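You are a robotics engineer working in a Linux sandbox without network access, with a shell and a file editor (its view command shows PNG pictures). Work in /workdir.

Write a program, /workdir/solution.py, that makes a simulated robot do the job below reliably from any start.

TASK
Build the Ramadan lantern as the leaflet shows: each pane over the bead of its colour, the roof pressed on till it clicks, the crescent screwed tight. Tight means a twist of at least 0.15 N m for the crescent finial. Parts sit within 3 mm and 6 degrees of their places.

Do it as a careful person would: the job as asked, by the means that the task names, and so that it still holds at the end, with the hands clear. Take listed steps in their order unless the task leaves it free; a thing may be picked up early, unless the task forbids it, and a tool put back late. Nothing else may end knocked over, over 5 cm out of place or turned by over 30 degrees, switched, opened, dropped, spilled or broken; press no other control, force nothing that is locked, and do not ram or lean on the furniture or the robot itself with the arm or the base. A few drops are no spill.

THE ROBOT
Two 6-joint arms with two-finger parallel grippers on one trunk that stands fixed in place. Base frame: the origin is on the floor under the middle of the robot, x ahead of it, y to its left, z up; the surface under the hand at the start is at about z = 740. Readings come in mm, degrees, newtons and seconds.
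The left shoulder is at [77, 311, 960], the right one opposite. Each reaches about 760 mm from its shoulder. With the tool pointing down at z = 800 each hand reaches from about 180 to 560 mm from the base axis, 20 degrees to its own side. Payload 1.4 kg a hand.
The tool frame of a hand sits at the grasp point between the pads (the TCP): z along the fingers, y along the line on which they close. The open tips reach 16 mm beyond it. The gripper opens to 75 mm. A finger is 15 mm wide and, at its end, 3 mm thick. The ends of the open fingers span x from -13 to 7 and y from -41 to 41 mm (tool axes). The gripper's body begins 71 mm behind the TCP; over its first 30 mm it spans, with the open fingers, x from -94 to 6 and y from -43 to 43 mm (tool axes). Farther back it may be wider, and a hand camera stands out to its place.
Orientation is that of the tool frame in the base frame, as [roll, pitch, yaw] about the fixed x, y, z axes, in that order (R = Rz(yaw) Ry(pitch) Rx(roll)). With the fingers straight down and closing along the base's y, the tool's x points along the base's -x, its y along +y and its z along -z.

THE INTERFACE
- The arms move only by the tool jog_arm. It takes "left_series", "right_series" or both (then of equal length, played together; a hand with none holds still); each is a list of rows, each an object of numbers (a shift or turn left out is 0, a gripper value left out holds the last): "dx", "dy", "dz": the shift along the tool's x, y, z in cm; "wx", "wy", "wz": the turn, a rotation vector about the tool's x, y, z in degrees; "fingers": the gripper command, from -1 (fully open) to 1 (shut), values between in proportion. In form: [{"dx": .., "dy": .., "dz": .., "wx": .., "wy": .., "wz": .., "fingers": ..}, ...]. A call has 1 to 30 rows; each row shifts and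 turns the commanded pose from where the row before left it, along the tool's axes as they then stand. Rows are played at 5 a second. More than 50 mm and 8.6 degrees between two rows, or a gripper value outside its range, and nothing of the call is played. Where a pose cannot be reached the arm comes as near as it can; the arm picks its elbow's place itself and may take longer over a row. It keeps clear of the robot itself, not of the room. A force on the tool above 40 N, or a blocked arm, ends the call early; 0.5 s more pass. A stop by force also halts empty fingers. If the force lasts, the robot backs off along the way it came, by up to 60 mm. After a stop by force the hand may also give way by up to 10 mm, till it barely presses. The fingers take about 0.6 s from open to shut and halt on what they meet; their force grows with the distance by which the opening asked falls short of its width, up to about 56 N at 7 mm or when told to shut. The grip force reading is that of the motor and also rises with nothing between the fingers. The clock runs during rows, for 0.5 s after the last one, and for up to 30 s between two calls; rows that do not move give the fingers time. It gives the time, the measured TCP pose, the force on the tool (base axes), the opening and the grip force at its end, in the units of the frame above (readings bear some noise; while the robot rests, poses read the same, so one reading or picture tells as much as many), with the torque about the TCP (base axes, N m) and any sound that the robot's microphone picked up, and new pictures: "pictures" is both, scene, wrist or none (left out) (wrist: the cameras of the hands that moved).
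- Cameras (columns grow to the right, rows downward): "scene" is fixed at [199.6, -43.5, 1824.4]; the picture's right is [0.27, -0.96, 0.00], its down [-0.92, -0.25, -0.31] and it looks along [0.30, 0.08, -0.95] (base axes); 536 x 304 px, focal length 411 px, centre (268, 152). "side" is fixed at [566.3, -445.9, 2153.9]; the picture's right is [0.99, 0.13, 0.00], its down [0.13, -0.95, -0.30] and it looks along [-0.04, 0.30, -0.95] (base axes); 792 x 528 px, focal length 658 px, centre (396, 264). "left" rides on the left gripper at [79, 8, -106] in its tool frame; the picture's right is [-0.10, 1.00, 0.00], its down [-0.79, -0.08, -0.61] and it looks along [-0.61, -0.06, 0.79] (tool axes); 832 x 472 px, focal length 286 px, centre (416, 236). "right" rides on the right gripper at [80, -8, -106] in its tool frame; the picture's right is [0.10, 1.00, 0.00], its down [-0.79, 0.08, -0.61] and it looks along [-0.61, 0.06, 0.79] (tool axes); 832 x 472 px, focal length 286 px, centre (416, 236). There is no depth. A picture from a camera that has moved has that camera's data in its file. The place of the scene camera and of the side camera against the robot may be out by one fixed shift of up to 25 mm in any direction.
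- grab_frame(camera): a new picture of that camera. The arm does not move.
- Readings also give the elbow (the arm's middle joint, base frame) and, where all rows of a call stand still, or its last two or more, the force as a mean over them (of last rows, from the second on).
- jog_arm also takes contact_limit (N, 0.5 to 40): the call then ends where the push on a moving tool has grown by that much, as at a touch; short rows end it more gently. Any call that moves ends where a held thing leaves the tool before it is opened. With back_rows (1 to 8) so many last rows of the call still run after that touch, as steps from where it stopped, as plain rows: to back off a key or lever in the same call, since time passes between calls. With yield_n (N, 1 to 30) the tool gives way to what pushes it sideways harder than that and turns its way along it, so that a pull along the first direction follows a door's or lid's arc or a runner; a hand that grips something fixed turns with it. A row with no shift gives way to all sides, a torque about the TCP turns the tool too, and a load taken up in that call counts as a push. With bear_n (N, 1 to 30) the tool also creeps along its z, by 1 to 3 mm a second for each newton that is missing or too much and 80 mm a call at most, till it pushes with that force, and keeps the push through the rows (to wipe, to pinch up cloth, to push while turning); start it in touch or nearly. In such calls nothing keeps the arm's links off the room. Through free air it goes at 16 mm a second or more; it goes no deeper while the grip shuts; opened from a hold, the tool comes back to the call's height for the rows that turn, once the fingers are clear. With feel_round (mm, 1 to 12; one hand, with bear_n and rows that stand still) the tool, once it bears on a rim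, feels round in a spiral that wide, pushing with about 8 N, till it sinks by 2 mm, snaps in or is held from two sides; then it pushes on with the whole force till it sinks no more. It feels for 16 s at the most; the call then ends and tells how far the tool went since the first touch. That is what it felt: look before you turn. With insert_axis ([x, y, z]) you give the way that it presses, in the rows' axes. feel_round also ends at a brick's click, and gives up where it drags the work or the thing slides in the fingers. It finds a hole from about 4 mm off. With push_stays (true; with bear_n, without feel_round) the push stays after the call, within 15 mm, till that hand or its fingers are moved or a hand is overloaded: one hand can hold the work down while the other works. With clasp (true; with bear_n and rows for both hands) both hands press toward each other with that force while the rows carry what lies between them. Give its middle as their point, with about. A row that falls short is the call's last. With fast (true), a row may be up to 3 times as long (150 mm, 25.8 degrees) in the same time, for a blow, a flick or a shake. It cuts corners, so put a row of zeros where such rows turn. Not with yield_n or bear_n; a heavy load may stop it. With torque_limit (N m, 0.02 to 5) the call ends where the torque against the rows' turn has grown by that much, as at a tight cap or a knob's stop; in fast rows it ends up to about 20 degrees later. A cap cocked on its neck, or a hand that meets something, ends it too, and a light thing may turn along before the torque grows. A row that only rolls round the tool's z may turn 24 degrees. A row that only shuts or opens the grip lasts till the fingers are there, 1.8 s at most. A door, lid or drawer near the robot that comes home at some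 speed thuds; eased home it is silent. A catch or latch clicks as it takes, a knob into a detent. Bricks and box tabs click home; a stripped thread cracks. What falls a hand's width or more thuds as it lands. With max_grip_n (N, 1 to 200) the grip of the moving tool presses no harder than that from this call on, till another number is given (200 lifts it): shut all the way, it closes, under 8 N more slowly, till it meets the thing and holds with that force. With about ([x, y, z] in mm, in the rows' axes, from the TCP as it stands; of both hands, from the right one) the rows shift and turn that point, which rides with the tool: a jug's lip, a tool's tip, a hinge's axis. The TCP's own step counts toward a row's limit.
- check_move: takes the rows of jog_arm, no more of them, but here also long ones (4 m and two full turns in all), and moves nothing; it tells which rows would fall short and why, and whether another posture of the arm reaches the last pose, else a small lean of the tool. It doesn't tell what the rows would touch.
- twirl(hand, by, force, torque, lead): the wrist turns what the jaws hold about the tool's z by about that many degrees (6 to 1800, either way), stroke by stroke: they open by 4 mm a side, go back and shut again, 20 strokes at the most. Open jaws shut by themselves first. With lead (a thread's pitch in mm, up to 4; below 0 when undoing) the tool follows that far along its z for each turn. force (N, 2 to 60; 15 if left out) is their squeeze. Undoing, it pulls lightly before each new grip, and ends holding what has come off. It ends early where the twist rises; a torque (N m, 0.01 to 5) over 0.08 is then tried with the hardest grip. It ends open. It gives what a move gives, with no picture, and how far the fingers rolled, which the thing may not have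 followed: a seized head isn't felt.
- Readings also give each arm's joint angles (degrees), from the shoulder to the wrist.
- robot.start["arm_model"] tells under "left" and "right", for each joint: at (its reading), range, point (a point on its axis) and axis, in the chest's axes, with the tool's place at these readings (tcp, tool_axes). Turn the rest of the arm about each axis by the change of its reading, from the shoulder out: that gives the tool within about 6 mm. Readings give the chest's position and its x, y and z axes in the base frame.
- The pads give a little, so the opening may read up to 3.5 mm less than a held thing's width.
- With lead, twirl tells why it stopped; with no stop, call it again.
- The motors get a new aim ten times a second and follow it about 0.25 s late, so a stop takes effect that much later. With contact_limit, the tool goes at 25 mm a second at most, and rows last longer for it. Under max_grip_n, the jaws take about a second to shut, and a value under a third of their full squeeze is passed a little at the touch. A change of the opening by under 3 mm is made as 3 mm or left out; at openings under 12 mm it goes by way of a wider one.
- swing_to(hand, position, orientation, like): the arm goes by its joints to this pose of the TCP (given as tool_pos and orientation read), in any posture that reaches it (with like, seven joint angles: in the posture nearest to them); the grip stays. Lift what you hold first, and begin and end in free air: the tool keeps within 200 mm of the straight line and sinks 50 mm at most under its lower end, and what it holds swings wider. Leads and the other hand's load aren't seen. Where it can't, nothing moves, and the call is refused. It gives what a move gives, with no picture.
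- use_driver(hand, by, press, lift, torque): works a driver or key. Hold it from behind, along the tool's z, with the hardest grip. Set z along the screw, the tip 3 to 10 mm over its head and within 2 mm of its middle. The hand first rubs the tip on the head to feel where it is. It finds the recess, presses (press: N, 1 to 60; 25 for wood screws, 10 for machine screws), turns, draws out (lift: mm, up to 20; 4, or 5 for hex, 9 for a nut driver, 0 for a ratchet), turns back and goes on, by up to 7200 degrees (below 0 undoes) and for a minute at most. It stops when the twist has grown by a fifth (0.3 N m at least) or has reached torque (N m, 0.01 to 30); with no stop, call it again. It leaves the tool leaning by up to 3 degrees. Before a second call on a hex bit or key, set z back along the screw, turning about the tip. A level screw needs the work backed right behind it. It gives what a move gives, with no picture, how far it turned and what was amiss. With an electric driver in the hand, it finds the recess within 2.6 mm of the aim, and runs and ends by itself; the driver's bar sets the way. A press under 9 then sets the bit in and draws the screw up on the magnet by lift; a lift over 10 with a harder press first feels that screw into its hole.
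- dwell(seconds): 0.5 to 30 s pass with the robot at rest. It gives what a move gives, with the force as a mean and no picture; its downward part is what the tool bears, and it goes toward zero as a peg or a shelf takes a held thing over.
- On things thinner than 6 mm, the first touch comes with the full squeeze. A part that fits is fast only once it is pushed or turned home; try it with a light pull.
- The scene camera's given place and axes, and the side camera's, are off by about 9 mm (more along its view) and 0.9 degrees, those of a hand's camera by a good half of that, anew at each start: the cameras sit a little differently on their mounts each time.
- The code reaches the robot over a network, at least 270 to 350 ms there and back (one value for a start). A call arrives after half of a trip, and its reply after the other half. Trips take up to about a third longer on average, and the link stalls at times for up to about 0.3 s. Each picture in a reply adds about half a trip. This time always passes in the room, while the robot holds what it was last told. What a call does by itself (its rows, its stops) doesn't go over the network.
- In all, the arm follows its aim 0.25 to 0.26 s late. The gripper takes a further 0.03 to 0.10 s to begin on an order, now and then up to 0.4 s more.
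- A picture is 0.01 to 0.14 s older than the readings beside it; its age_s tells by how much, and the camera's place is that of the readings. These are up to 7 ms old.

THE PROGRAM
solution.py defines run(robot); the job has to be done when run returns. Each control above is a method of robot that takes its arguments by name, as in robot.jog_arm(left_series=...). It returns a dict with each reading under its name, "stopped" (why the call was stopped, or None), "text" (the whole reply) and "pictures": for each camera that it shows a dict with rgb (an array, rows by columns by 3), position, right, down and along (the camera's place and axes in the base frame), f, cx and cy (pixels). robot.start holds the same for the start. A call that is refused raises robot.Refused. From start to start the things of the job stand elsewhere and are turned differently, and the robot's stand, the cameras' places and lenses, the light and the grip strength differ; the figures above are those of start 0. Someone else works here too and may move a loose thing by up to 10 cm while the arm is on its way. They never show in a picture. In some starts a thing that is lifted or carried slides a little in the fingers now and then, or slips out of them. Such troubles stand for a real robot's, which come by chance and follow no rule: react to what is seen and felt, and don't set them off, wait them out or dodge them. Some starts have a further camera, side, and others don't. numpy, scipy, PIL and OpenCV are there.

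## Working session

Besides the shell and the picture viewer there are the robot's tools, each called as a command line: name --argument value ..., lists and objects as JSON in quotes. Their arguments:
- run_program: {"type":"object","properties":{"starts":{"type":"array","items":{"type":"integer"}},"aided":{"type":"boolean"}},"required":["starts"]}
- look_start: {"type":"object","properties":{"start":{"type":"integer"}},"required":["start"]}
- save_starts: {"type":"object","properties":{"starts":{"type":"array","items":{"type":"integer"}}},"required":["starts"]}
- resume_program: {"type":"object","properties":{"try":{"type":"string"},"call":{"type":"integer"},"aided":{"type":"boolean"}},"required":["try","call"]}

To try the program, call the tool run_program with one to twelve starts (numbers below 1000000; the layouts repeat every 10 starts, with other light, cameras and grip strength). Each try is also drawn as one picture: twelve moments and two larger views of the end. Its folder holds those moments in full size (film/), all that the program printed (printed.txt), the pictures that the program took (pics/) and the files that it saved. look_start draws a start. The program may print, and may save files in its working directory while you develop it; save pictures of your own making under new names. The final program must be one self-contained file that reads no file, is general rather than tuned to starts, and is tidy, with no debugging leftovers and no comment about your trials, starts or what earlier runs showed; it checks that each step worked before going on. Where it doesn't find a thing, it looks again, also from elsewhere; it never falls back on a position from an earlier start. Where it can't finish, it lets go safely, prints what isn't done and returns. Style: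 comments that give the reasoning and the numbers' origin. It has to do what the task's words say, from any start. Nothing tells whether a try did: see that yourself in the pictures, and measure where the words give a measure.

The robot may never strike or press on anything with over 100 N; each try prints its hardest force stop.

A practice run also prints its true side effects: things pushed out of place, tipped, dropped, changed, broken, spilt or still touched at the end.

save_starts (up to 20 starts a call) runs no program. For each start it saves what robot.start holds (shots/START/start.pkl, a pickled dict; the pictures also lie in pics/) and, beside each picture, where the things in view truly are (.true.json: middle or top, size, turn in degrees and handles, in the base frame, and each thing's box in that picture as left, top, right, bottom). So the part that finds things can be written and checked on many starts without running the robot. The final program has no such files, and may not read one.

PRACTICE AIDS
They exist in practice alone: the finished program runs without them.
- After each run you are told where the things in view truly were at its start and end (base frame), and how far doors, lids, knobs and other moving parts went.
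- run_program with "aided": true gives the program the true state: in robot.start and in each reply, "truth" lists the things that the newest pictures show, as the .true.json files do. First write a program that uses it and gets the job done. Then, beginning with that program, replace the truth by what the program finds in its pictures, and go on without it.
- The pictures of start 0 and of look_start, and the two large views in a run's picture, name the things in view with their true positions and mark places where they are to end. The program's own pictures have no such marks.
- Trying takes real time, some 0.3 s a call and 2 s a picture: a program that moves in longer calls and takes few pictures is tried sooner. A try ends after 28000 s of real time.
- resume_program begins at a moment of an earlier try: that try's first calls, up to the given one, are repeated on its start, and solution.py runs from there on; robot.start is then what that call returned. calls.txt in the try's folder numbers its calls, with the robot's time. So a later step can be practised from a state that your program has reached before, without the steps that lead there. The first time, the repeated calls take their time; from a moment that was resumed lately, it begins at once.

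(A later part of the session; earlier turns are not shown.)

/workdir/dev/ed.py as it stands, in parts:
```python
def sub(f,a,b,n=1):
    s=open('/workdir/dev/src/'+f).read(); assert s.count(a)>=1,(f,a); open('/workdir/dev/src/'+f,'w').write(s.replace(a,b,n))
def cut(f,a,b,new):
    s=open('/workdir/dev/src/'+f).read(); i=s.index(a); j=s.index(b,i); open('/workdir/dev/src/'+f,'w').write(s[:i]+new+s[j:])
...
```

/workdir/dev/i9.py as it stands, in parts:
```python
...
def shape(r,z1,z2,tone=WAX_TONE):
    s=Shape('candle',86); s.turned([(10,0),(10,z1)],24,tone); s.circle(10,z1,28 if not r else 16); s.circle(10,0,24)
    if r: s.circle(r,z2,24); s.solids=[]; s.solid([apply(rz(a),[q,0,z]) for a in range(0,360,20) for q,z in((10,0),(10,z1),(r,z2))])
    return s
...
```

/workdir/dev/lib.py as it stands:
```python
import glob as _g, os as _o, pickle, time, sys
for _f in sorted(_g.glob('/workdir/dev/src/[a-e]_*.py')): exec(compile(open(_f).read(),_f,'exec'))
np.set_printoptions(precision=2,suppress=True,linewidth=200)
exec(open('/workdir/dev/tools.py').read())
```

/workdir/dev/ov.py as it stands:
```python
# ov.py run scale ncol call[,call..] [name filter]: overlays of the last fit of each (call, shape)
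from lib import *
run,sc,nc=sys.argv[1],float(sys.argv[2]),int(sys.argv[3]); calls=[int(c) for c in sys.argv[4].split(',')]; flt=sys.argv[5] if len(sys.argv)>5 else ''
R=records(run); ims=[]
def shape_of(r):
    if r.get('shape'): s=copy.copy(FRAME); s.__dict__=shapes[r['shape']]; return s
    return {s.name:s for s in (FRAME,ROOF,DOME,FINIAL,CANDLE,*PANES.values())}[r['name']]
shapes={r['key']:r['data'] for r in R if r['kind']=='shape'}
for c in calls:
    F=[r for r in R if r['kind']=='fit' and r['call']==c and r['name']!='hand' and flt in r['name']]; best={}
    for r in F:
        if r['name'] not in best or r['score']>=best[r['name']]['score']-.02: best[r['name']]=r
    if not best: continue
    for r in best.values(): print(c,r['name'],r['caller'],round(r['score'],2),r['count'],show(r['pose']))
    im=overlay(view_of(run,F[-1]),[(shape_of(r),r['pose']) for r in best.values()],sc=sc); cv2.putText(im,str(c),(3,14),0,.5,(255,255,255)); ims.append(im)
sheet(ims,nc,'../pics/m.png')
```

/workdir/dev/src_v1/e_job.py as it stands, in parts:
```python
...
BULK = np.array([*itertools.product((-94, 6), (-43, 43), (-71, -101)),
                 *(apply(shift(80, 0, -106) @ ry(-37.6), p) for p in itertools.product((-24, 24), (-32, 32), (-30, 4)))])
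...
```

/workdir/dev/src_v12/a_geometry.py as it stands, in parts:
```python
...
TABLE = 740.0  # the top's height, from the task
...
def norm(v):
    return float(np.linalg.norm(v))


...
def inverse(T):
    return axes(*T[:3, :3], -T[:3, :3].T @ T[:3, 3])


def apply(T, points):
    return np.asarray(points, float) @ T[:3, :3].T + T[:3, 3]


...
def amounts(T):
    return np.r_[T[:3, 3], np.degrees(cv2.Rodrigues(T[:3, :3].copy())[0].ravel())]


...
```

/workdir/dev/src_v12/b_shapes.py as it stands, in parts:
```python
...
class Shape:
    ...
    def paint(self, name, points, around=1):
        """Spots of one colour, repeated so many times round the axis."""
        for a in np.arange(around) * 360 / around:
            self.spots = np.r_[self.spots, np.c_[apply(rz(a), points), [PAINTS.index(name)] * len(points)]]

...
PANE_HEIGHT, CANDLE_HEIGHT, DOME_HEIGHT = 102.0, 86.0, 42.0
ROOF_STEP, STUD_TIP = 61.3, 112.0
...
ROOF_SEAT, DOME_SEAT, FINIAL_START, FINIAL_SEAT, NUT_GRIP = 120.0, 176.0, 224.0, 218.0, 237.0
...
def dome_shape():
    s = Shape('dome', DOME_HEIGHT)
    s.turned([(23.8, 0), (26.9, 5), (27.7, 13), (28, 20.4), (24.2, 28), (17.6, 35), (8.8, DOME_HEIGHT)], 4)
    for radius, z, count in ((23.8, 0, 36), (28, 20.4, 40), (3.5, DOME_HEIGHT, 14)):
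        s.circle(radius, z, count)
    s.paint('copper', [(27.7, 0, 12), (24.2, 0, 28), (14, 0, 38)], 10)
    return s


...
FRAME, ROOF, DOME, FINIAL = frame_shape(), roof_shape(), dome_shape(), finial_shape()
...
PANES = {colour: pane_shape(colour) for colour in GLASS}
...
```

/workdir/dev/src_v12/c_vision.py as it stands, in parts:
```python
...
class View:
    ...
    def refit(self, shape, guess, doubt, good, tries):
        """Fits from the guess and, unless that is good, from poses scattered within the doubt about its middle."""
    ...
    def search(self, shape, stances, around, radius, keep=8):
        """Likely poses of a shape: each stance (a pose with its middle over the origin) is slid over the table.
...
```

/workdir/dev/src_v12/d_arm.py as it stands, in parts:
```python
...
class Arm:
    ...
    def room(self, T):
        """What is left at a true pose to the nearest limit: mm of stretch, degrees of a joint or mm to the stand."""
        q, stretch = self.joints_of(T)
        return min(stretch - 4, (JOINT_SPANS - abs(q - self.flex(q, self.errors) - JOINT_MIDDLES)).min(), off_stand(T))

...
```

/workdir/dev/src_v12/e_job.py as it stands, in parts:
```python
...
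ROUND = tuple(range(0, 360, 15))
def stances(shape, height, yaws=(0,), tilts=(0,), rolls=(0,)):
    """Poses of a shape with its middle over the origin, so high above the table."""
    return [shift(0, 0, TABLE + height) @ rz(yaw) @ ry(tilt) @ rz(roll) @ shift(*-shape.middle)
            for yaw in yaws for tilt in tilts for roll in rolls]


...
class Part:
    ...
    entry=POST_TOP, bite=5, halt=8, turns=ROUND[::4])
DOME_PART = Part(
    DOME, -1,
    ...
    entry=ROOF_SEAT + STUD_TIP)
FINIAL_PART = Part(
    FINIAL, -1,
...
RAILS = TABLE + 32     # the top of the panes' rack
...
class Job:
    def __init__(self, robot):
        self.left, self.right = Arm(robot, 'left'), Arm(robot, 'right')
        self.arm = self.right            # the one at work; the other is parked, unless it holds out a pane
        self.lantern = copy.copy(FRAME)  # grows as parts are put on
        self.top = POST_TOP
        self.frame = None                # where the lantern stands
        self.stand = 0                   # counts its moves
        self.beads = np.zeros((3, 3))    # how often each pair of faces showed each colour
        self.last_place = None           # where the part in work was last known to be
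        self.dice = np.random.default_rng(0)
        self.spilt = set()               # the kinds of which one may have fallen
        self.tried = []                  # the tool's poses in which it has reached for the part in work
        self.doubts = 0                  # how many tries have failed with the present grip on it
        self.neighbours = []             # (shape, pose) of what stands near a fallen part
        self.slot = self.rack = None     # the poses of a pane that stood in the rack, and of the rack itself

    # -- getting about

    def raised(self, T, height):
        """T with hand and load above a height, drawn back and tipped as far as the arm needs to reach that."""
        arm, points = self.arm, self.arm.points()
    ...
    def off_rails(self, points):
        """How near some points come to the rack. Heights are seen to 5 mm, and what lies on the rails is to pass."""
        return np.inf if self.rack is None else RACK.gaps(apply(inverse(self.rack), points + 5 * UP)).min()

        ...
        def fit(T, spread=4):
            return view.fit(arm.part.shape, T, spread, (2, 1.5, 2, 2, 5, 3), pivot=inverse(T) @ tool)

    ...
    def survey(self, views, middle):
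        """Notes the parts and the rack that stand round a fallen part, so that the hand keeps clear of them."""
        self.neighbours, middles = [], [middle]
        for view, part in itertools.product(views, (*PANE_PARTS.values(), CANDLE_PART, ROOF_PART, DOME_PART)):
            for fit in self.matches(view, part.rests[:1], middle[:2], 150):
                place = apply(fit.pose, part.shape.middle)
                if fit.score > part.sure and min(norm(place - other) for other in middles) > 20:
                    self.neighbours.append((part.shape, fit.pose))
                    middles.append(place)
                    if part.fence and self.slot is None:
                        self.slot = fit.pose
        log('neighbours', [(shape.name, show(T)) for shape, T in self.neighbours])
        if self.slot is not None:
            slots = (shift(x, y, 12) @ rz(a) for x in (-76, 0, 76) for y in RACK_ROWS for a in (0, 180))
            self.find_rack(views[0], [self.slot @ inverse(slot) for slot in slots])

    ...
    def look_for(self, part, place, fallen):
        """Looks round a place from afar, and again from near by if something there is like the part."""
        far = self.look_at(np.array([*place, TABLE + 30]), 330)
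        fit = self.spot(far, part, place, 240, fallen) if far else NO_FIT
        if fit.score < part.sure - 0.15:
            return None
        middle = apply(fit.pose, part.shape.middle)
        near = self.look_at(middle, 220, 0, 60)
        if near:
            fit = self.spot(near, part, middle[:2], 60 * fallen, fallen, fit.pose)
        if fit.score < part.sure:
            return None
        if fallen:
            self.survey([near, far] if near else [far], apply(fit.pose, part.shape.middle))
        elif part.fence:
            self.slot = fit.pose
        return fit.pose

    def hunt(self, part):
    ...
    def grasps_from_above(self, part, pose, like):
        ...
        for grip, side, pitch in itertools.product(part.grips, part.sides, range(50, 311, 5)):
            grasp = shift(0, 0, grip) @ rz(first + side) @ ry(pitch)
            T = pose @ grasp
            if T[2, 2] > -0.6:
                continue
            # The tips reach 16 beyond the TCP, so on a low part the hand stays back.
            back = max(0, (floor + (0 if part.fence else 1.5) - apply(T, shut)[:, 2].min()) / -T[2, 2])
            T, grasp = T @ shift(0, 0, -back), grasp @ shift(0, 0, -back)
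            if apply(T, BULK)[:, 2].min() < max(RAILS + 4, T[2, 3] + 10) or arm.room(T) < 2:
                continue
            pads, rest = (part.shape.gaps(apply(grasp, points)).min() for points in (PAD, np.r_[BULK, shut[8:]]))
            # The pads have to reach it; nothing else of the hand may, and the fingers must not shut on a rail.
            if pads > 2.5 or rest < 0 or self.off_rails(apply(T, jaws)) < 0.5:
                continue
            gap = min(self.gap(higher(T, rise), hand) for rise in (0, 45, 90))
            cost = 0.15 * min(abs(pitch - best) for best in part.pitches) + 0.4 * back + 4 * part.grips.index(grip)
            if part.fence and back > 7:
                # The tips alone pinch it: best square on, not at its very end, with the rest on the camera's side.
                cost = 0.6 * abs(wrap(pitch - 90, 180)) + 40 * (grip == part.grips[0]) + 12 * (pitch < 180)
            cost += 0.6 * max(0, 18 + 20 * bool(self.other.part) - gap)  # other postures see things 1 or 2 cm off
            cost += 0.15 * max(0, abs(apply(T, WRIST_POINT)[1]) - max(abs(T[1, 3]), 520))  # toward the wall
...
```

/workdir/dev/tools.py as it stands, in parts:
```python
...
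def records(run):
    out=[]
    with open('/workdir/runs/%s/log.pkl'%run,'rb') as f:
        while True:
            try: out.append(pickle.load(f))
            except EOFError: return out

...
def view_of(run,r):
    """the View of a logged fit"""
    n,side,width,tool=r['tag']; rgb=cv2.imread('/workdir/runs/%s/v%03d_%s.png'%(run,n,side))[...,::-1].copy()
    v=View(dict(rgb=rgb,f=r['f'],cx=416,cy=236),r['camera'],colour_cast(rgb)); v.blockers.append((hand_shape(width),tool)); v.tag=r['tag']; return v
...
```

View /workdir/pics/m.png

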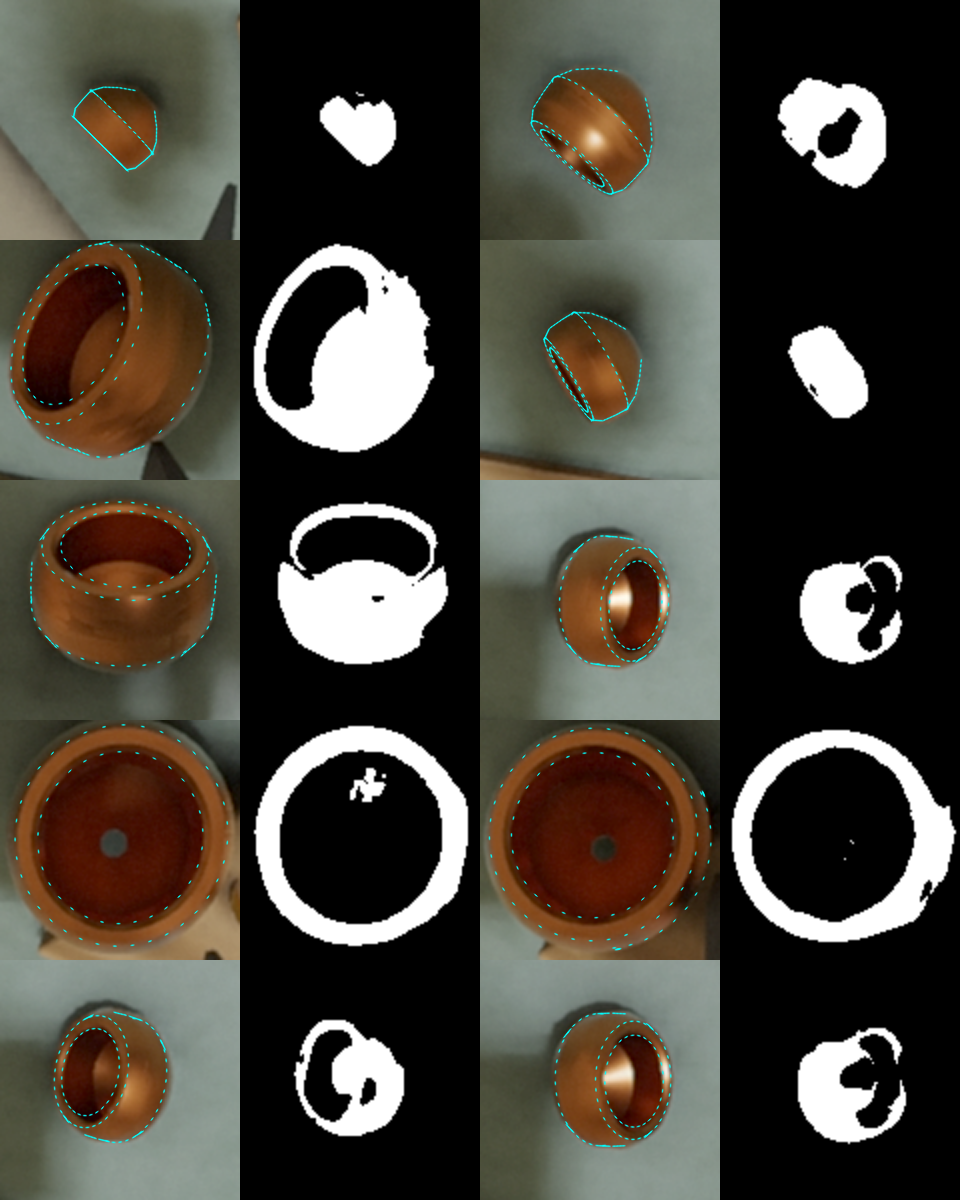

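```bash
cd /workdir/dev; cat > p50.py <<'E'
from ed import *
sub(B,"""((23.8, 0, 36), (28, 20.4, 40), (3.5, DOME_HEIGHT, 14)):""","""((23.8, 0, 36), (18.5, 0, 30), (28, 20.4, 40), (3.5, DOME_HEIGHT, 14)):""")
sub(B,"""    s.paint('copper', [(27.7, 0, 12), (24.2, 0, 28), (14, 0, 38)], 10)
""","""    s.paint('copper', [(27.7, 0, 12), (24.2, 0, 28), (14, 0, 38)], 10)
    s.paint('copper', [(21, 0, 0)], 20)  # the rim; inside that it is dark
""")
cut(J,"DOME_PART = Part(","FINIAL_PART = Part(","""# The dome is heavy at its top: if it does not land on its rim, it rolls onto its shoulder.
DOME_PART = Part(
    DOME, -1,
    [(DOME, stances(DOME, 29) + stances(DOME, 29, ROUND[::3], (21,)), (8, 8, 8, 12, 12, 1)),
     (DOME, stances(DOME, 29, ROUND, (125,)) + stances(DOME, 28, ROUND[::2], (145,)), (8, 8, 8, 12, 12, 1))],
    grips=(19,), width=55.5, opening=75, force=25, pitches=(150,), tilts=(0, 125, -125),
    entry=ROOF_SEAT + STUD_TIP)
""")
sub(J,"""            if apply(T, BULK)[:, 2].min() < max(RAILS + 4, T[2, 3] + 10) or arm.room(T) < 2:
                continue
""","""            # The hand's body stays over the rails. Only a dome on its shoulder needs it lower, just over the boards.
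            lowest = TABLE + 16 if part is DOME_PART and pose[2, 2] < 0 else max(RAILS + 4, T[2, 3] + 10)
            if apply(T, BULK)[:, 2].min() < lowest or arm.room(T) < 2:
                continue
""")
sub(J,"self.off_rails(apply(T, jaws)) < 0.5:","self.off_rails(apply(T, np.r_[jaws, BULK])) < 0.5:")
# A
sub(J,"""        if fallen:
            self.survey([near, far] if near else [far], apply(fit.pose, part.shape.middle))
        elif part.fence:
            self.slot = fit.pose
        return fit.pose
""","""        self.neighbours = []
        if part.fence and (fit.pose[2, 2] > 0.99 or not fallen):
            self.slot = fit.pose
        elif fallen:
            self.survey([near, far] if near else [far], apply(fit.pose, part.shape.middle))
        return fit.pose
""")
sub(J,"        self.neighbours, middles = [], [middle]\n","        middles = [middle]\n")
sub(J,"if fit.score > part.sure and min(norm(place","if fit.score > part.sure + 0.08 and min(norm(place")
E
python p50.py; grep -n "aloft" src/e_job.py; grep -h "aloft" /workdir/runs/04[0-4]_*/out.txt | head -80
```

```text
608:                if self.other.part:  # held aloft, a pane mirrors the ceiling, so it is found by its edges alone
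611:                    log('aloft', fit.score, fit.count, '' if fit.pose is None else show(fit.pose))
#226 aloft 0.96 126 [375.9 71.6 928.0 | yaw 1.0 tilt 11.3]
#227 aloft 0.95 128 [377.5 69.9 929.4 | yaw 0.7 tilt 11.5]
#292 aloft 0.89 115 [377.2 7.4 929.2 | yaw 0.9 tilt 33.9]
#294 aloft 0.87 116 [377.0 6.9 930.0 | yaw 1.0 tilt 34.0]
#355 aloft 0.62 128 [372.6 6.0 942.2 | yaw -176.2 tilt 40.5]
#356 aloft 0.8 128 [366.9 -2.6 933.2 | yaw -177.1 tilt 39.9]
#357 aloft 0.82 127 [365.6 -4.6 933.0 | yaw -177.5 tilt 39.9]
#249 aloft 0.9 124 [370.5 117.7 985.2 | yaw 2.3 tilt 90.9]
#250 aloft 0.89 124 [370.4 117.4 985.9 | yaw 2.3 tilt 90.9]
#220 aloft 0.56 94 [383.5 85.0 950.2 | yaw 6.9 tilt 56.7]
#221 aloft 0.94 128 [386.2 78.3 943.4 | yaw -1.5 tilt 57.6]
#222 aloft 0.64 128 [387.5 74.4 954.1 | yaw -4.6 tilt 59.4]
#223 aloft 1.0 64 [395.5 70.7 961.3 | yaw -9.9 tilt 62.6]
#224 aloft 1.01 64 [406.3 64.6 962.0 | yaw -15.7 tilt 62.2]
#225 aloft 0.96 64 [415.0 59.3 963.8 | yaw -23.5 tilt 63.2]
#245 aloft 0.58 125 [375.9 84.2 953.7 | yaw -0.1 tilt 55.0]
#246 aloft 0.53 128 [385.5 84.4 947.2 | yaw -1.7 tilt 51.3]
#247 aloft 0.56 96 [406.2 88.2 970.9 | yaw -13.7 tilt 66.3]
#248 aloft 0.94 64 [415.5 77.0 977.0 | yaw -20.3 tilt 66.9]
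#249 aloft 0.58 128 [421.0 62.5 971.7 | yaw -25.3 tilt 61.7]
#250 aloft 0.9 64 [418.0 58.7 973.2 | yaw -32.5 tilt 63.7]
#272 aloft 0.68 123 [373.3 86.4 951.0 | yaw -0.7 tilt 54.8]
#273 aloft 0.48 128 [384.3 85.4 946.6 | yaw -1.0 tilt 51.5]
#284 aloft 0.71 128 [392.9 78.7 952.4 | yaw -6.5 tilt 55.3]
#285 aloft 0.51 128 [384.2 84.8 944.6 | yaw -2.2 tilt 52.4]
#286 aloft 0.59 128 [385.9 81.9 945.1 | yaw -3.1 tilt 52.5]
#301 aloft 0.88 116 [358.8 -18.8 978.1 | yaw -177.2 tilt 89.8]
#302 aloft 0.88 115 [359.0 -18.9 979.1 | yaw -177.5 tilt 89.7]
#222 aloft 0.8 122 [384.6 100.3 962.5 | yaw -1.3 tilt 69.4]
#223 aloft 0.62 122 [387.4 104.1 961.9 | yaw -2.2 tilt 70.5]
#240 aloft 0.85 115 [355.0 -36.7 976.3 | yaw -177.7 tilt 92.7]
#241 aloft 0.81 115 [355.1 -36.7 976.8 | yaw -178.2 tilt 92.8]
#258 aloft 0.95 124 [383.8 19.7 952.7 | yaw 0.2 tilt 72.4]
#259 aloft 0.92 124 [384.6 19.0 953.8 | yaw 0.1 tilt 72.1]
#336 aloft 0.72 128 [388.2 -2.6 928.5 | yaw 0.6 tilt 35.8]
#337 aloft 0.95 122 [387.3 -1.2 924.9 | yaw 0.6 tilt 36.5]
#338 aloft 0.94 122 [387.6 -1.6 925.0 | yaw 0.8 tilt 36.7]
#480 aloft 0.88 111 [384.7 83.3 938.7 | yaw -0.2 tilt 31.7]
#481 aloft 0.84 112 [384.9 84.8 937.8 | yaw -0.6 tilt 31.6]
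#164 aloft 0.9 122 [378.7 -13.1 922.7 | yaw -0.1 tilt 10.9]
#165 aloft 0.9 121 [379.7 -13.3 923.8 | yaw -0.7 tilt 10.9]
#387 aloft 0.97 116 [386.4 17.2 964.7 | yaw -2.4 tilt 70.9]
#388 aloft 0.92 118 [388.1 15.2 966.3 | yaw -2.6 tilt 70.3]
#407 aloft 0.84 122 [357.0 -109.9 984.8 | yaw 179.3 tilt 91.7]
#408 aloft 0.92 122 [357.6 -109.4 985.9 | yaw 179.6 tilt 91.9]
#423 aloft 0.77 118 [382.5 27.5 957.9 | yaw 0.0 tilt 70.8]
#424 aloft 0.69 118 [383.1 25.7 959.4 | yaw -0.6 tilt 70.1]
#439 aloft 0.88 120 [358.1 -23.2 955.8 | yaw -179.8 tilt 71.9]
#440 aloft 0.82 121 [359.7 -21.1 956.6 | yaw -179.4 tilt 72.2]
#515 aloft 0.78 125 [381.4 80.8 935.8 | yaw -1.1 tilt 30.8]
#516 aloft 0.85 122 [381.5 81.3 937.2 | yaw -1.4 tilt 30.9]
#102 aloft 0.59 112 [390.7 89.6 957.1 | yaw -1.7 tilt 51.8]
#103 aloft 0.54 91 [407.5 96.9 975.1 | yaw -16.7 tilt 64.9]
#104 aloft 0.35 107 [394.2 110.6 977.2 | yaw -6.7 tilt 69.7]
#115 aloft 0.47 128 [386.4 70.8 932.5 | yaw -1.6 tilt 31.4]
#126 aloft 0.52 128 [385.8 -7.2 930.8 | yaw -2.6 tilt 31.2]
#127 aloft 0.71 128 [386.2 -7.7 932.2 | yaw -2.4 tilt 31.1]
#229 aloft 0.7 128 [385.3 70.4 928.9 | yaw -0.8 tilt 31.4]
#230 aloft 0.81 128 [387.4 69.3 929.8 | yaw -1.1 tilt 31.8]
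#337 aloft 0.8 128 [387.8 -9.3 928.1 | yaw -2.5 tilt 31.2]
#338 aloft 0.82 128 [388.8 -9.1 928.8 | yaw -3.2 tilt 31.3]
#179 aloft 0.93 123 [368.0 36.5 954.9 | yaw 4.6 tilt 70.7]
#180 aloft 0.95 124 [369.0 34.2 955.9 | yaw 4.5 tilt 70.6]
#258 aloft 0.83 113 [365.5 102.8 938.4 | yaw 1.1 tilt 32.8]
#259 aloft 0.8 113 [365.7 104.1 938.4 | yaw 1.3 tilt 32.9]
#408 aloft 0.85 124 [365.5 119.3 985.4 | yaw 1.9 tilt 91.1]
#409 aloft 0.9 124 [365.0 118.7 985.6 | yaw 2.1 tilt 90.7]
#481 aloft 0.71 124 [382.5 102.5 955.4 | yaw -4.8 tilt 56.3]
#482 aloft 0.74 123 [388.2 98.5 969.2 | yaw -9.8 tilt 62.9]
#484 aloft 0.8 124 [368.5 103.6 947.8 | yaw 3.3 tilt 53.4]
#485 aloft 0.71 123 [373.4 99.4 948.2 | yaw -0.5 tilt 52.4]
#486 aloft 0.74 122 [383.7 98.6 965.1 | yaw -6.1 tilt 60.3]
#488 aloft 0.72 127 [391.6 89.0 954.3 | yaw -8.5 tilt 52.1]
```

```bash
cd /workdir/dev; grep -n "held\|enter\|down\|inspect\|turn\|grip\|plan" /workdir/runs/044_start4024/out.txt | sed -n 1,70p | cut -c1-170
```

```text
31:#29 plan 69.26 160.0 [ 0.  0. 76.] [-6.7  -0.84  1.56 -2.52 -8.09 -5.8 ]
33:#30 plan 69.11 160.0 [ 0.  0. 76.] [ 1.92 -2.15 -0.79  0.52 -0.13  1.19]
35:#31 plan 68.72 160.0 [ 0.  0. 76.] [ 0.14 -0.41 -0.06  1.98  1.41  4.86]
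37:#40 grip 19.0 [ 0.81 -0.59  0.25]
38:#41 turn 18.33 0
46:#47 plan -19.81 105.0 [ 8.39  0.24 78.25] [-10.21  21.15   2.41   9.6   -4.    35.5 ]
48:#48 plan -18.9 105.0 [ 5.79  0.17 77.55] [-3.2  -2.05  0.96 -0.21  3.58 -0.21]
50:#49 plan -18.33 105.0 [ 5.28  0.2  77.41] [-2.63  0.56  0.59 -0.05  0.04 -0.05]
52:#63 grip 19.0 [ 0.11 -0.3   5.4 ]
53:#64 turn -7.63 0
54:#65 held 0.88 74 True [3.72 0.11 0.73 0.05 0.14 0.68]
60:#80 plan -13.9 110.0 [-9.11 -0.2  79.32] [-44.94  33.67  10.05   7.8   30.65 -76.98]
62:#81 plan 47.36 120.0 [ 1.51  0.07 76.87] [ 6.08 -1.98  2.64  0.98  0.52 -1.67]
64:#82 plan -12.19 115.0 [ 5.89  1.1  78.79] [-3.01 -1.08 -1.33 -0.09 -1.36 -0.15]
66:#93 grip 19.0 [0.16 0.25 6.8 ]
67:#94 turn 2.46 0
68:#96 held 0.76 71 False [-0. -0. -0.  0.  0.  0.]
70:#96 enter 19.81 [-5.77 -2.57 41.81 -0.64  2.69 -0.1 ]
71:#97 held 0.66 77 False [-0.39  0.14  0.33  0.03  0.19 -0.18]
73:#97 enter 13.22 [-14.68  -6.3   35.22  -1.28   7.75   1.86]
74:#98 held 0.59 80 False [-0. -0. -0.  0.  0.  0.]
76:#98 enter 2.41 [-15.18  -5.36  24.41  -2.61  10.53   0.9 ]
77:#99 held 0.6 77 False [ 0. -0.  0.  0.  0.  0.]
79:#99 enter 7.57 [-16.34  -5.41  29.57  -2.68   9.69   1.31]
80:#101 held 0.55 77 False [ 0.22  0.01 -0.74  0.    2.27 -0.23]
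82:#101 enter 12.35 [-0.57  2.92 34.35  3.23 -4.71 -0.06]
83:#102 held 0.64 80 True [-0.56 -1.58 -0.76  1.63  4.45 -0.34]
85:#102 enter 6.13 [ 2.71  2.11 28.13  1.28 -2.06 -0.99]
86:#103 held 0.6 80 True [-0.78 -1.04 -0.56  0.92  5.11  0.15]
88:#103 enter 4.72 [ 2.99  0.36 26.72 -0.23 -1.26 -0.22]
90:#110 held 0.67 82 True [ 0.68 -3.64 -0.13  2.29  4.97  1.29]
92:#110 enter -9.69 [ 0.62  2.   12.31  1.66 -1.83 -1.57]
93:#112 down -0.78 [ 1.38  1.01 -0.79  0.44 -0.62  0.17]
95:#116 inspect 0.18 72 (0.67, array([ 0.01,  0.05, -6.43,  0.19,  0.26, -0.  ]))
97:#117 inspect 0.48 67 (0.33, array([-0.31,  0.14, -7.85, -0.12, -0.54, -0.01]))
99:#118 inspect 0.68 68 (0.75, array([-0.22,  1.55, -7.3 , -2.04, -0.28, -0.  ]))
105:#120 plan 60.98 155.0 [ 0.  0. 96.] [ -5.93  -2.59   1.44  -0.78 -10.53  -0.03]
108:#121 plan 60.98 155.0 [ 0.  0. 96.] [-0.61 -1.6   0.24  0.05 -0.22 -0.07]
111:#122 plan 60.9 155.0 [ 0.  0. 96.] [-0.53 -1.52  0.21  0.48 -0.68  0.43]
113:#129 grip 51.2 [0.27 0.1  1.29]
114:#130 turn 5.49 0
115:#131 held 0.97 122 True [-0.35 -0.15  0.87 -0.48  1.59  0.02]
117:#131 enter 16.29 [  0.73   1.94 120.29   1.67  -0.99   0.4 ]
118:#132 held 0.97 122 True [-0.23 -0.21  0.66 -0.78  1.43 -0.44]
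120:#132 enter 3.55 [  1.07  -1.44 107.55  -0.21  -0.35   0.78]
122:#143 held 0.95 122 True [-0.15 -0.21  0.55 -0.79  1.28 -0.53]
124:#143 enter -9.5 [-0.31 -1.59 94.5  -0.15 -2.01  0.5 ]
125:#148 down -0.1 [-0.75 -2.56 -0.08 -0.29 -0.76  0.08]
127:#151 inspect 0.84 38 (1.0, array([-0.  , -0.41, -1.31,  0.38,  0.01, -0.42]))
133:#154 plan 62.08 155.0 [ 0.  0. 96.] [ -5.18   0.71   1.24   2.56 -10.75   9.08]
136:#155 plan 62.02 155.0 [ 0.  0. 96.] [-0.62 -0.89  0.26 -0.09 -0.72 -0.26]
139:#156 plan 62.04 155.0 [ 0.  0. 96.] [ 0.77 -0.88 -0.37  0.02  0.03  0.05]
141:#167 grip 51.2 [0.68 0.05 0.52]
142:#168 turn 11.47 0
143:#169 held 0.99 124 True [ 1.27 -0.26  1.46 -0.61  1.23 -0.07]
145:#169 enter 17.85 [  0.95   3.1  121.85   1.43  -0.75   0.06]
146:#170 held 0.95 124 True [ 1.18 -0.22  1.57 -0.45  1.41  0.12]
148:#170 enter 6.04 [  1.87   0.27 110.04   0.15  -0.27  -0.37]
150:#178 held 0.96 124 True [ 1.35 -0.31  1.3  -0.8   1.24 -0.38]
152:#178 enter -9.05 [ 0.62 -1.23 94.95  0.5  -2.07 -0.08]
153:#182 down 0.5 [-0.39 -2.36  0.52 -0.39 -0.16  0.42]
155:#186 inspect 0.99 37 (0.93, array([-0.  , -0.3 ,  0.94, -0.76,  0.04,  0.42]))
161:#188 plan 62.08 155.0 [ 0.  0. 96.] [ -9.67  -1.74   2.19   3.19 -11.53  10.67]
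164:#189 plan 62.04 155.0 [ 0.  0. 96.] [-1.19 -0.2   0.53  0.3  -0.53  0.04]
167:#190 plan 62.01 155.0 [ 0.  0. 96.] [-2.41  0.03  1.08 -0.14 -0.91 -0.42]
169:#200 grip 51.2 [0.24 0.57 0.75]
170:#201 turn 11.69 0
171:#202 held 0.95 122 True [-0.26  0.07 -0.03  0.18  1.45  0.34]
173:#202 enter 18.11 [  1.85   6.36 122.11   1.72   0.64   0.03]
174:#204 held 0.96 122 True [-0.23  0.08 -0.01  0.19  1.37  0.36]
```

```bash
cd /workdir/dev; ls /workdir/runs/044_start4024 /workdir/runs/044_start4024/film; grep -ri candle /workdir/runs/044_start4024/*.txt | grep -v out.txt | cut -c1-300 | head; python ov.py 044_start4024 1 2 96,97,103,110,116,118 2>&1 | tail -3
```

```text
/workdir/runs/044_start4024:
calls.txt
film
film.png
log.pkl
out.txt
pics
printed.txt
solution.py
state_0.pkl
state_1.pkl
state_2.pkl
state_3.pkl
state_4.pkl
state_5.pkl
state_6.pkl
state_7.pkl
state_8.pkl
state_9.pkl
state_screw.pkl
v000_left.png
v000_right.png
v003_right.png
v004_right.png
v005_right.png
v006_right.png
v008_right.png
v019_right.png
v020_right.png
v021_right.png
v022_right.png
v024_left.png
v025_left.png
v026_left.png
v027_left.png
v028_left.png
v029_left.png
v030_left.png
v031_left.png
v046_left.png
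v047_left.png
v048_left.png
v049_left.png
v065_left.png
v079_left.png
v080_left.png
v081_left.png
v082_left.png
v096_left.png
v097_left.png
v098_left.png
v099_left.png
v101_left.png
v102_left.png
v103_left.png
v110_left.png
v116_left.png
v117_left.png
v118_left.png
v119_left.png
v120_left.png
v121_left.png
v122_left.png
v131_left.png
v132_left.png
v143_left.png
v151_left.png
v152_left.png
v154_left.png
v155_left.png
v156_left.png
v169_left.png
v170_left.png
v178_left.png
v186_left.png
v187_left.png
v188_left.png
v189_left.png
v190_left.png
v202_left.png
v204_left.png
v216_left.png
v225_left.png
v226_left.png
v228_left.png
v231_left.png
v233_left.png
v246_left.png
v248_left.png
v256_left.png
v265_left.png
v266_left.png
v267_left.png
v268_left.png
v269_left.png
v282_left.png
v283_left.png
v295_left.png
v302_left.png
v303_left.png
v304_left.png
v305_left.png
v306_left.png
v317_left.png
v318_left.png
v330_left.png
v336_left.png
v338_right.png
v339_right.png
v340_right.png
v341_right.png
v342_right.png
v355_right.png
v356_right.png
v357_right.png
v358_right.png
v368_right.png
v369_right.png
v379_right.png
v394_right.png
v395_right.png
v396_right.png
v397_right.png
v398_right.png
v410_right.png
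v411_right.png
v413_right.png
v414_right.png
v422_right.png
v423_right.png
v429_right.png
v437_right.png
v438_right.png
v439_right.png
v440_right.png
v441_right.png
v468_right.png
v469_right.png
v471_right.png
v472_right.png
v485_right.png
v486_right.png
v498_right.png
v502_right.png

/workdir/runs/044_start4024/film:
00_0s.png
01_40s.png
02_79s.png
03_102s.png
04_162s.png
05_236s.png
06_331s.png
07_458s.png
08_629s.png
09_739s.png
10_864s.png
11_971s.png
/workdir/runs/044_start4024/printed.txt:candle: dropped on purpose; trying again
116 candle <genexpr> 0.18 72 [316.7 19.0 757.8 | yaw 85.2 tilt 0.5]
118 frame refit 0.87 508 [317.9 20.1 739.1 | yaw -19.7 tilt 0.1]
118 candle <genexpr> 0.68 68 [316.3 20.0 755.8 | yaw 85.3 tilt 2.0]
```

View /workdir/pics/m.png

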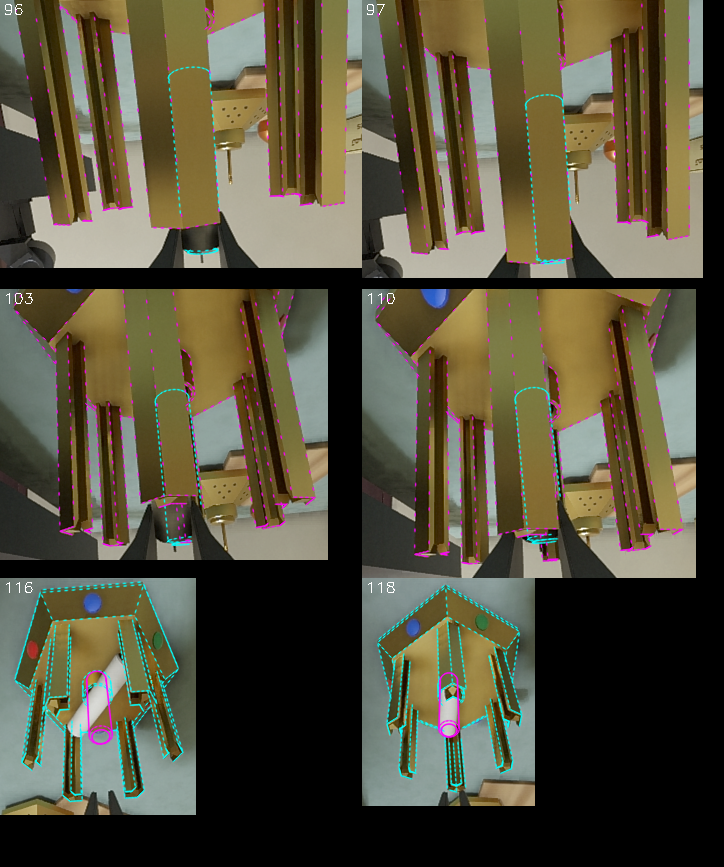

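```bash
cd /workdir/dev; cat > s8.py <<'E'
from lib import *
import glob,re,collections
Z=collections.defaultdict(list)
for d in sorted(glob.glob('/workdir/runs/04[0-4]_*'))+sorted(glob.glob('/workdir/runs/03[5-9]_*')):
    if not os.path.exists(d+'/out.txt'): continue
    name=None
    for l in open(d+'/out.txt'):
        m=re.search(r'spot (\w+( pane)?)',l)
        if m: name=m.group(1).split()[-1]
        m=re.search(r'inspect ([\d.]+) \d+ \(([\d.]+), array\(\[(.*)\]\)',l)
        if m and float(m.group(1))>.5 and float(m.group(2))>.3:
            e=[float(x) for x in m.group(3).split(',')]; Z[name].append((e[2],os.path.basename(d),float(m.group(1))))
for n,v in Z.items(): print(n,len(v),sorted(v)[:5])
R=[r for r in records('044_start3021') if r['kind']=='fit']; print(R[0].keys())
E
python s8.py; grep -c aloft /workdir/runs/04[0-4]_*/out.txt | grep -v ':0'
```

```text
/workdir/runs/040_start302/out.txt:2
/workdir/runs/040_start309/out.txt:5
/workdir/runs/041_start318/out.txt:2
/workdir/runs/042_start316/out.txt:19
/workdir/runs/044_start3021/out.txt:11
/workdir/runs/044_start3023/out.txt:12
/workdir/runs/044_start3026/out.txt:10
/workdir/runs/044_start3028/out.txt:12Traceback (most recent call last):
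  File "/workdir/dev/s8.py", line 5, in <module>
    if not os.path.exists(d+'/out.txt'): continue
           ^^
NameError: name 'os' is not defined. Did you forget to import 'os'?
```

```bash
cd /workdir/dev; sed -i 's/import glob,re,collections/import glob,re,collections,os/' s8.py; python s8.py
```

```text
candle 67 [(-7.3, '044_start4024', 0.68), (0.88, '044_start4022', 0.83), (1.55, '040_start301', 0.82), (1.66, '036_start4008', 0.84), (1.68, '040_start302', 0.82)]
pane 344 [(-5.86, '036_start3004', 0.93), (-2.76, '041_start312', 0.96), (-2.65, '040_start301', 0.89), (-2.41, '040_start305', 1.01), (-2.33, '040_start303', 0.91)]
roof 57 [(0.19, '038_start162', 0.85), (0.22, '043_start331', 0.93), (0.23, '043_start336', 0.9), (0.3, '043_start332', 0.88), (0.31, '041_start310', 0.8)]
dome 53 [(-1.7, '044_start3023', 0.76), (-1.67, '036_start3000', 0.79), (-1.65, '041_start310', 0.78), (-1.35, '041_start317', 0.92), (-1.31, '041_start313', 0.84)]
finial 123 [(-0.75, '043_start334', 0.85), (-0.64, '040_start308', 0.82), (-0.64, '043_start336', 0.84), (-0.63, '040_start304', 0.82), (-0.53, '038_start162', 0.82)]
dict_keys(['kind', 'call', 'shape', 'name', 'tag', 'camera', 'f', 'guess', 'pose', 'score', 'count', 'info', 'caller'])
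```

```bash
cd /workdir/dev; cat > s9.py <<'E'
from lib import *
import re
for run in ('040_start309','042_start316','044_start3023','044_start3026','044_start3028'):
    ns=[int(l.split()[0][1:]) for l in open('/workdir/runs/%s/out.txt'%run) if 'aloft' in l]
    R=[r for r in records(run) if r['kind']=='fit' and r['tag']]; last=-9
    for n in ns:
        g=[r for r in R if r['tag'][0]==n and 'pane' in r['name']]
        if n-last>2: p1=p2=g[0]['guess']; print()
        last=n; v=view_of(run,g[0]); sh=PANES[g[0]['name'].split()[0]]; old=max(g,key=lambda r:r['score']); out=[]
        f1=v.refit(sh,p1,(12,12,12,4,4,4),good=.8,tries=40); f2=v.refit(sh,p2,(14,14,14,2,2,2),good=.8,tries=40)
        d=lambda T:(apply(T,sh.middle).round(),round(norm(amounts(inverse(g[0]['guess'])@T)[3:])))
        print(run,n,'old %.2f'%old['score'],apply(old['pose'],sh.middle).round(),*['| %.2f %d %s %d'%(f.score,f.count,apply(f.pose,sh.middle).round(),norm(amounts(inverse(p)@f.pose)[3:])) for f,p in ((f1,p1),(f2,p2)) if f.pose is not None]); p1,p2=f1.pose,f2.pose
E
time python s9.py
```

```text
040_start309 292 old 0.89 [377. -21. 972.] | 0.86 128 [377. -21. 972.] 3 | 0.87 128 [377. -21. 972.] 3
040_start309 294 old 0.87 [376. -22. 972.] | 0.85 128 [376. -22. 972.] 0 | 0.85 128 [376. -22. 972.] 0

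040_start309 355 old 0.62 [369.  39. 981.] | 0.68 128 [364.  25. 969.] 10 | 0.62 128 [364.  19. 963.] 9
040_start309 356 old 0.80 [366.  30. 972.] | 0.80 128 [366.  30. 972.] 0 | 0.80 128 [366.  29. 972.] 1
040_start309 357 old 0.82 [365.  28. 972.] | 0.82 128 [365.  28. 972.] 0 | 0.82 128 [365.  28. 972.] 0

042_start316 220 old 0.56 [380.  43. 978.] | 0.65 128 [385.  35. 968.] 5 | 0.68 64 [364.  53. 969.] 3
042_start316 221 old 0.94 [385.  35. 971.] | 0.92 128 [385.  35. 971.] 8 | 0.92 128 [385.  35. 972.] 3
042_start316 222 old 0.64 [382.  31. 980.] | 0.93 28 [379.  28. 983.] 4 | 0.92 64 [371.  27. 983.] 4
042_start316 223 old 1.00 [386.  27. 985.] | 0.83 64 [367.  29. 984.] 4 | 0.83 64 [366.  26. 986.] 4
042_start316 224 old 1.01 [391.  22. 986.] | 0.83 64 [369.  25. 984.] 5 | 0.74 28 [373.  17. 989.] 1
042_start316 225 old 0.96 [392.  20. 987.] | 0.76 64 [364.  33. 979.] 3 | 0.92 28 [381.  22. 985.] 1

042_start316 245 old 0.58 [376.  42. 983.] | 0.71 128 [383.  44. 982.] 6 | 0.64 128 [371.  41. 984.] 4
042_start316 246 old 0.53 [384.  45. 979.] | 0.63 128 [388.  37. 994.] 9 | 0.54 128 [381.  39. 994.] 8
042_start316 247 old 0.56 [393.  43. 991.] | 1.00 64 [ 389.   25. 1000.] 1 | 0.84 28 [379.  29. 996.] 0
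042_start316 248 old 0.94 [396.  34. 997.] | 0.90 28 [ 389.   22. 1002.] 0 | 0.77 28 [ 373.   23. 1002.] 2
042_start316 249 old 0.58 [396.  25. 996.] | 0.83 64 [395.  29. 994.] 7 | 0.58 128 [381.  28. 995.] 6
042_start316 250 old 0.90 [387.  25. 996.] | 0.87 28 [386.  32. 997.] 4 | 0.87 64 [368.  36. 990.] 1

042_start316 272 old 0.68 [372.  45. 980.] | 0.73 128 [380.  42. 982.] 5 | 0.64 128 [370.  35. 987.] 3
042_start316 273 old 0.48 [383.  45. 978.] | 0.53 128 [379.  35. 994.] 8 | 0.54 128 [388.  39. 993.] 8

042_start316 284 old 0.71 [386.  37. 981.] | 0.73 128 [381.  37. 981.] 6 | 0.64 128 [369.  33. 985.] 4
042_start316 285 old 0.51 [383.  44. 976.] | 0.52 128 [378.  34. 992.] 9 | 0.58 128 [383.  34. 991.] 8
042_start316 286 old 0.59 [384.  42. 976.] | 0.95 64 [390.  30. 993.] 7 | 1.02 28 [386.  29. 994.] 2

042_start316 301 old 0.88 [356.  32. 978.] | 0.88 128 [356.  32. 978.] 3 | 0.88 128 [356.  32. 978.] 3
042_start316 302 old 0.88 [357.  32. 979.] | 0.87 128 [357.  32. 979.] 0 | 0.87 128 [357.  32. 979.] 0

044_start3023 164 old 0.90 [379. -23. 973.] | 0.90 128 [379. -23. 973.] 0 | 0.90 128 [379. -23. 973.] 0
044_start3023 165 old 0.90 [380. -23. 974.] | 0.88 128 [380. -23. 974.] 0 | 0.88 128 [380. -23. 974.] 0

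044_start3023 387 old 0.97 [385. -31. 981.] | 0.94 128 [385. -31. 981.] 2 | 0.93 128 [385. -31. 981.] 2
044_start3023 388 old 0.92 [386. -33. 984.] | 0.91 128 [386. -33. 984.] 0 | 0.91 128 [386. -33. 984.] 0

044_start3023 407 old 0.84 [358. -59. 983.] | 0.84 128 [358. -59. 983.] 2 | 0.83 128 [358. -59. 983.] 2
044_start3023 408 old 0.92 [358. -58. 984.] | 0.92 128 [358. -58. 984.] 0 | 0.92 128 [358. -59. 984.] 0

044_start3023 423 old 0.77 [383. -21. 975.] | 0.72 128 [383. -21. 975.] 1 | 0.72 128 [383. -21. 975.] 1
044_start3023 424 old 0.69 [383. -22. 977.] | 0.69 128 [383. -22. 977.] 0 | 0.69 128 [383. -22. 977.] 0

044_start3023 439 old 0.88 [358.  25. 972.] | 0.89 128 [358.  25. 971.] 1 | 0.88 128 [358.  25. 972.] 1
044_start3023 440 old 0.82 [359.  27. 972.] | 0.84 128 [359.  27. 972.] 0 | 0.84 128 [359.  27. 972.] 0

044_start3023 515 old 0.78 [382.  55. 980.] | 0.78 128 [382.  55. 980.] 1 | 0.78 128 [382.  55. 980.] 1
044_start3023 516 old 0.85 [382.  55. 981.] | 0.84 128 [382.  55. 981.] 0 | 0.84 128 [382.  55. 981.] 0

044_start3026 102 old 0.59 [388.  50. 989.] | 0.46 128 [386.  41. 973.] 1 | 0.46 128 [386.  41. 973.] 1
044_start3026 103 old 0.54 [391.  54. 997.] | 0.70 128 [388.  40. 974.] 0 | 0.70 128 [388.  40. 974.] 0
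044_start3026 104 old 0.35 [386.  64. 995.] | 0.53 128 [386.  54. 971.] 10 | 0.43 128 [384.  48. 978.] 9

044_start3026 115 old 0.47 [385.  44. 976.] | 0.47 128 [385.  44. 977.] 1 | 0.47 128 [385.  44. 976.] 2

044_start3026 126 old 0.52 [384. -34. 974.] | 0.52 128 [384. -34. 975.] 3 | 0.52 128 [384. -34. 974.] 3
044_start3026 127 old 0.71 [385. -34. 976.] | 0.72 128 [385. -34. 976.] 0 | 0.72 128 [385. -34. 976.] 0

044_start3026 229 old 0.70 [385.  44. 972.] | 0.70 128 [385.  44. 973.] 1 | 0.70 128 [385.  44. 972.] 1
044_start3026 230 old 0.81 [387.  42. 973.] | 0.81 128 [387.  42. 973.] 0 | 0.81 128 [387.  42. 973.] 0

044_start3026 337 old 0.80 [386. -36. 972.] | 0.80 128 [386. -36. 972.] 3 | 0.80 128 [386. -35. 971.] 2
044_start3026 338 old 0.82 [386. -35. 972.] | 0.82 128 [386. -35. 972.] 0 | 0.82 128 [386. -35. 972.] 0

044_start3028 179 old 0.93 [372. -11. 972.] | 0.93 128 [372. -11. 972.] 4 | 0.92 128 [372. -11. 972.] 4
044_start3028 180 old 0.95 [373. -14. 973.] | 0.94 128 [373. -14. 973.] 0 | 0.94 128 [373. -14. 973.] 0

044_start3028 258 old 0.83 [367.  75. 981.] | 0.82 128 [367.  75. 981.] 2 | 0.82 128 [367.  75. 981.] 2
044_start3028 259 old 0.80 [367.  76. 981.] | 0.81 128 [367.  77. 981.] 0 | 0.80 128 [367.  77. 981.] 0

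044_start3028 408 old 0.85 [367.  68. 984.] | 0.86 128 [367.  68. 984.] 1 | 0.88 128 [367.  68. 984.] 1
044_start3028 409 old 0.90 [367.  68. 985.] | 0.90 128 [367.  68. 985.] 0 | 0.90 128 [367.  68. 985.] 0

044_start3028 481 old 0.71 [376.  61. 984.] | 0.79 64 [366.  57. 984.] 7 | 0.74 28 [371.  64. 979.] 3
044_start3028 482 old 0.74 [377.  54. 992.] | 0.67 128 [370.  64. 979.] 7 | 0.68 128 [370.  64. 979.] 2
044_start3028 484 old 0.80 [370.  63. 978.] | 0.81 128 [370.  64. 976.] 0 | 0.81 128 [370.  64. 977.] 0
044_start3028 485 old 0.71 [371.  59. 979.] | 0.64 128 [372.  55. 984.] 7 | 0.82 28 [372.  65. 977.] 1
044_start3028 486 old 0.74 [376.  55. 990.] | 0.87 28 [380.  52. 986.] 2 | 0.70 128 [370.  64. 979.] 1
044_start3028 488 old 0.72 [379.  51. 986.] | 0.78 28 [386.  47. 988.] 3 | 0.70 128 [371.  55. 981.] 4
real	0m25.819s
user	0m25.837s
sys	0m0.124s
```

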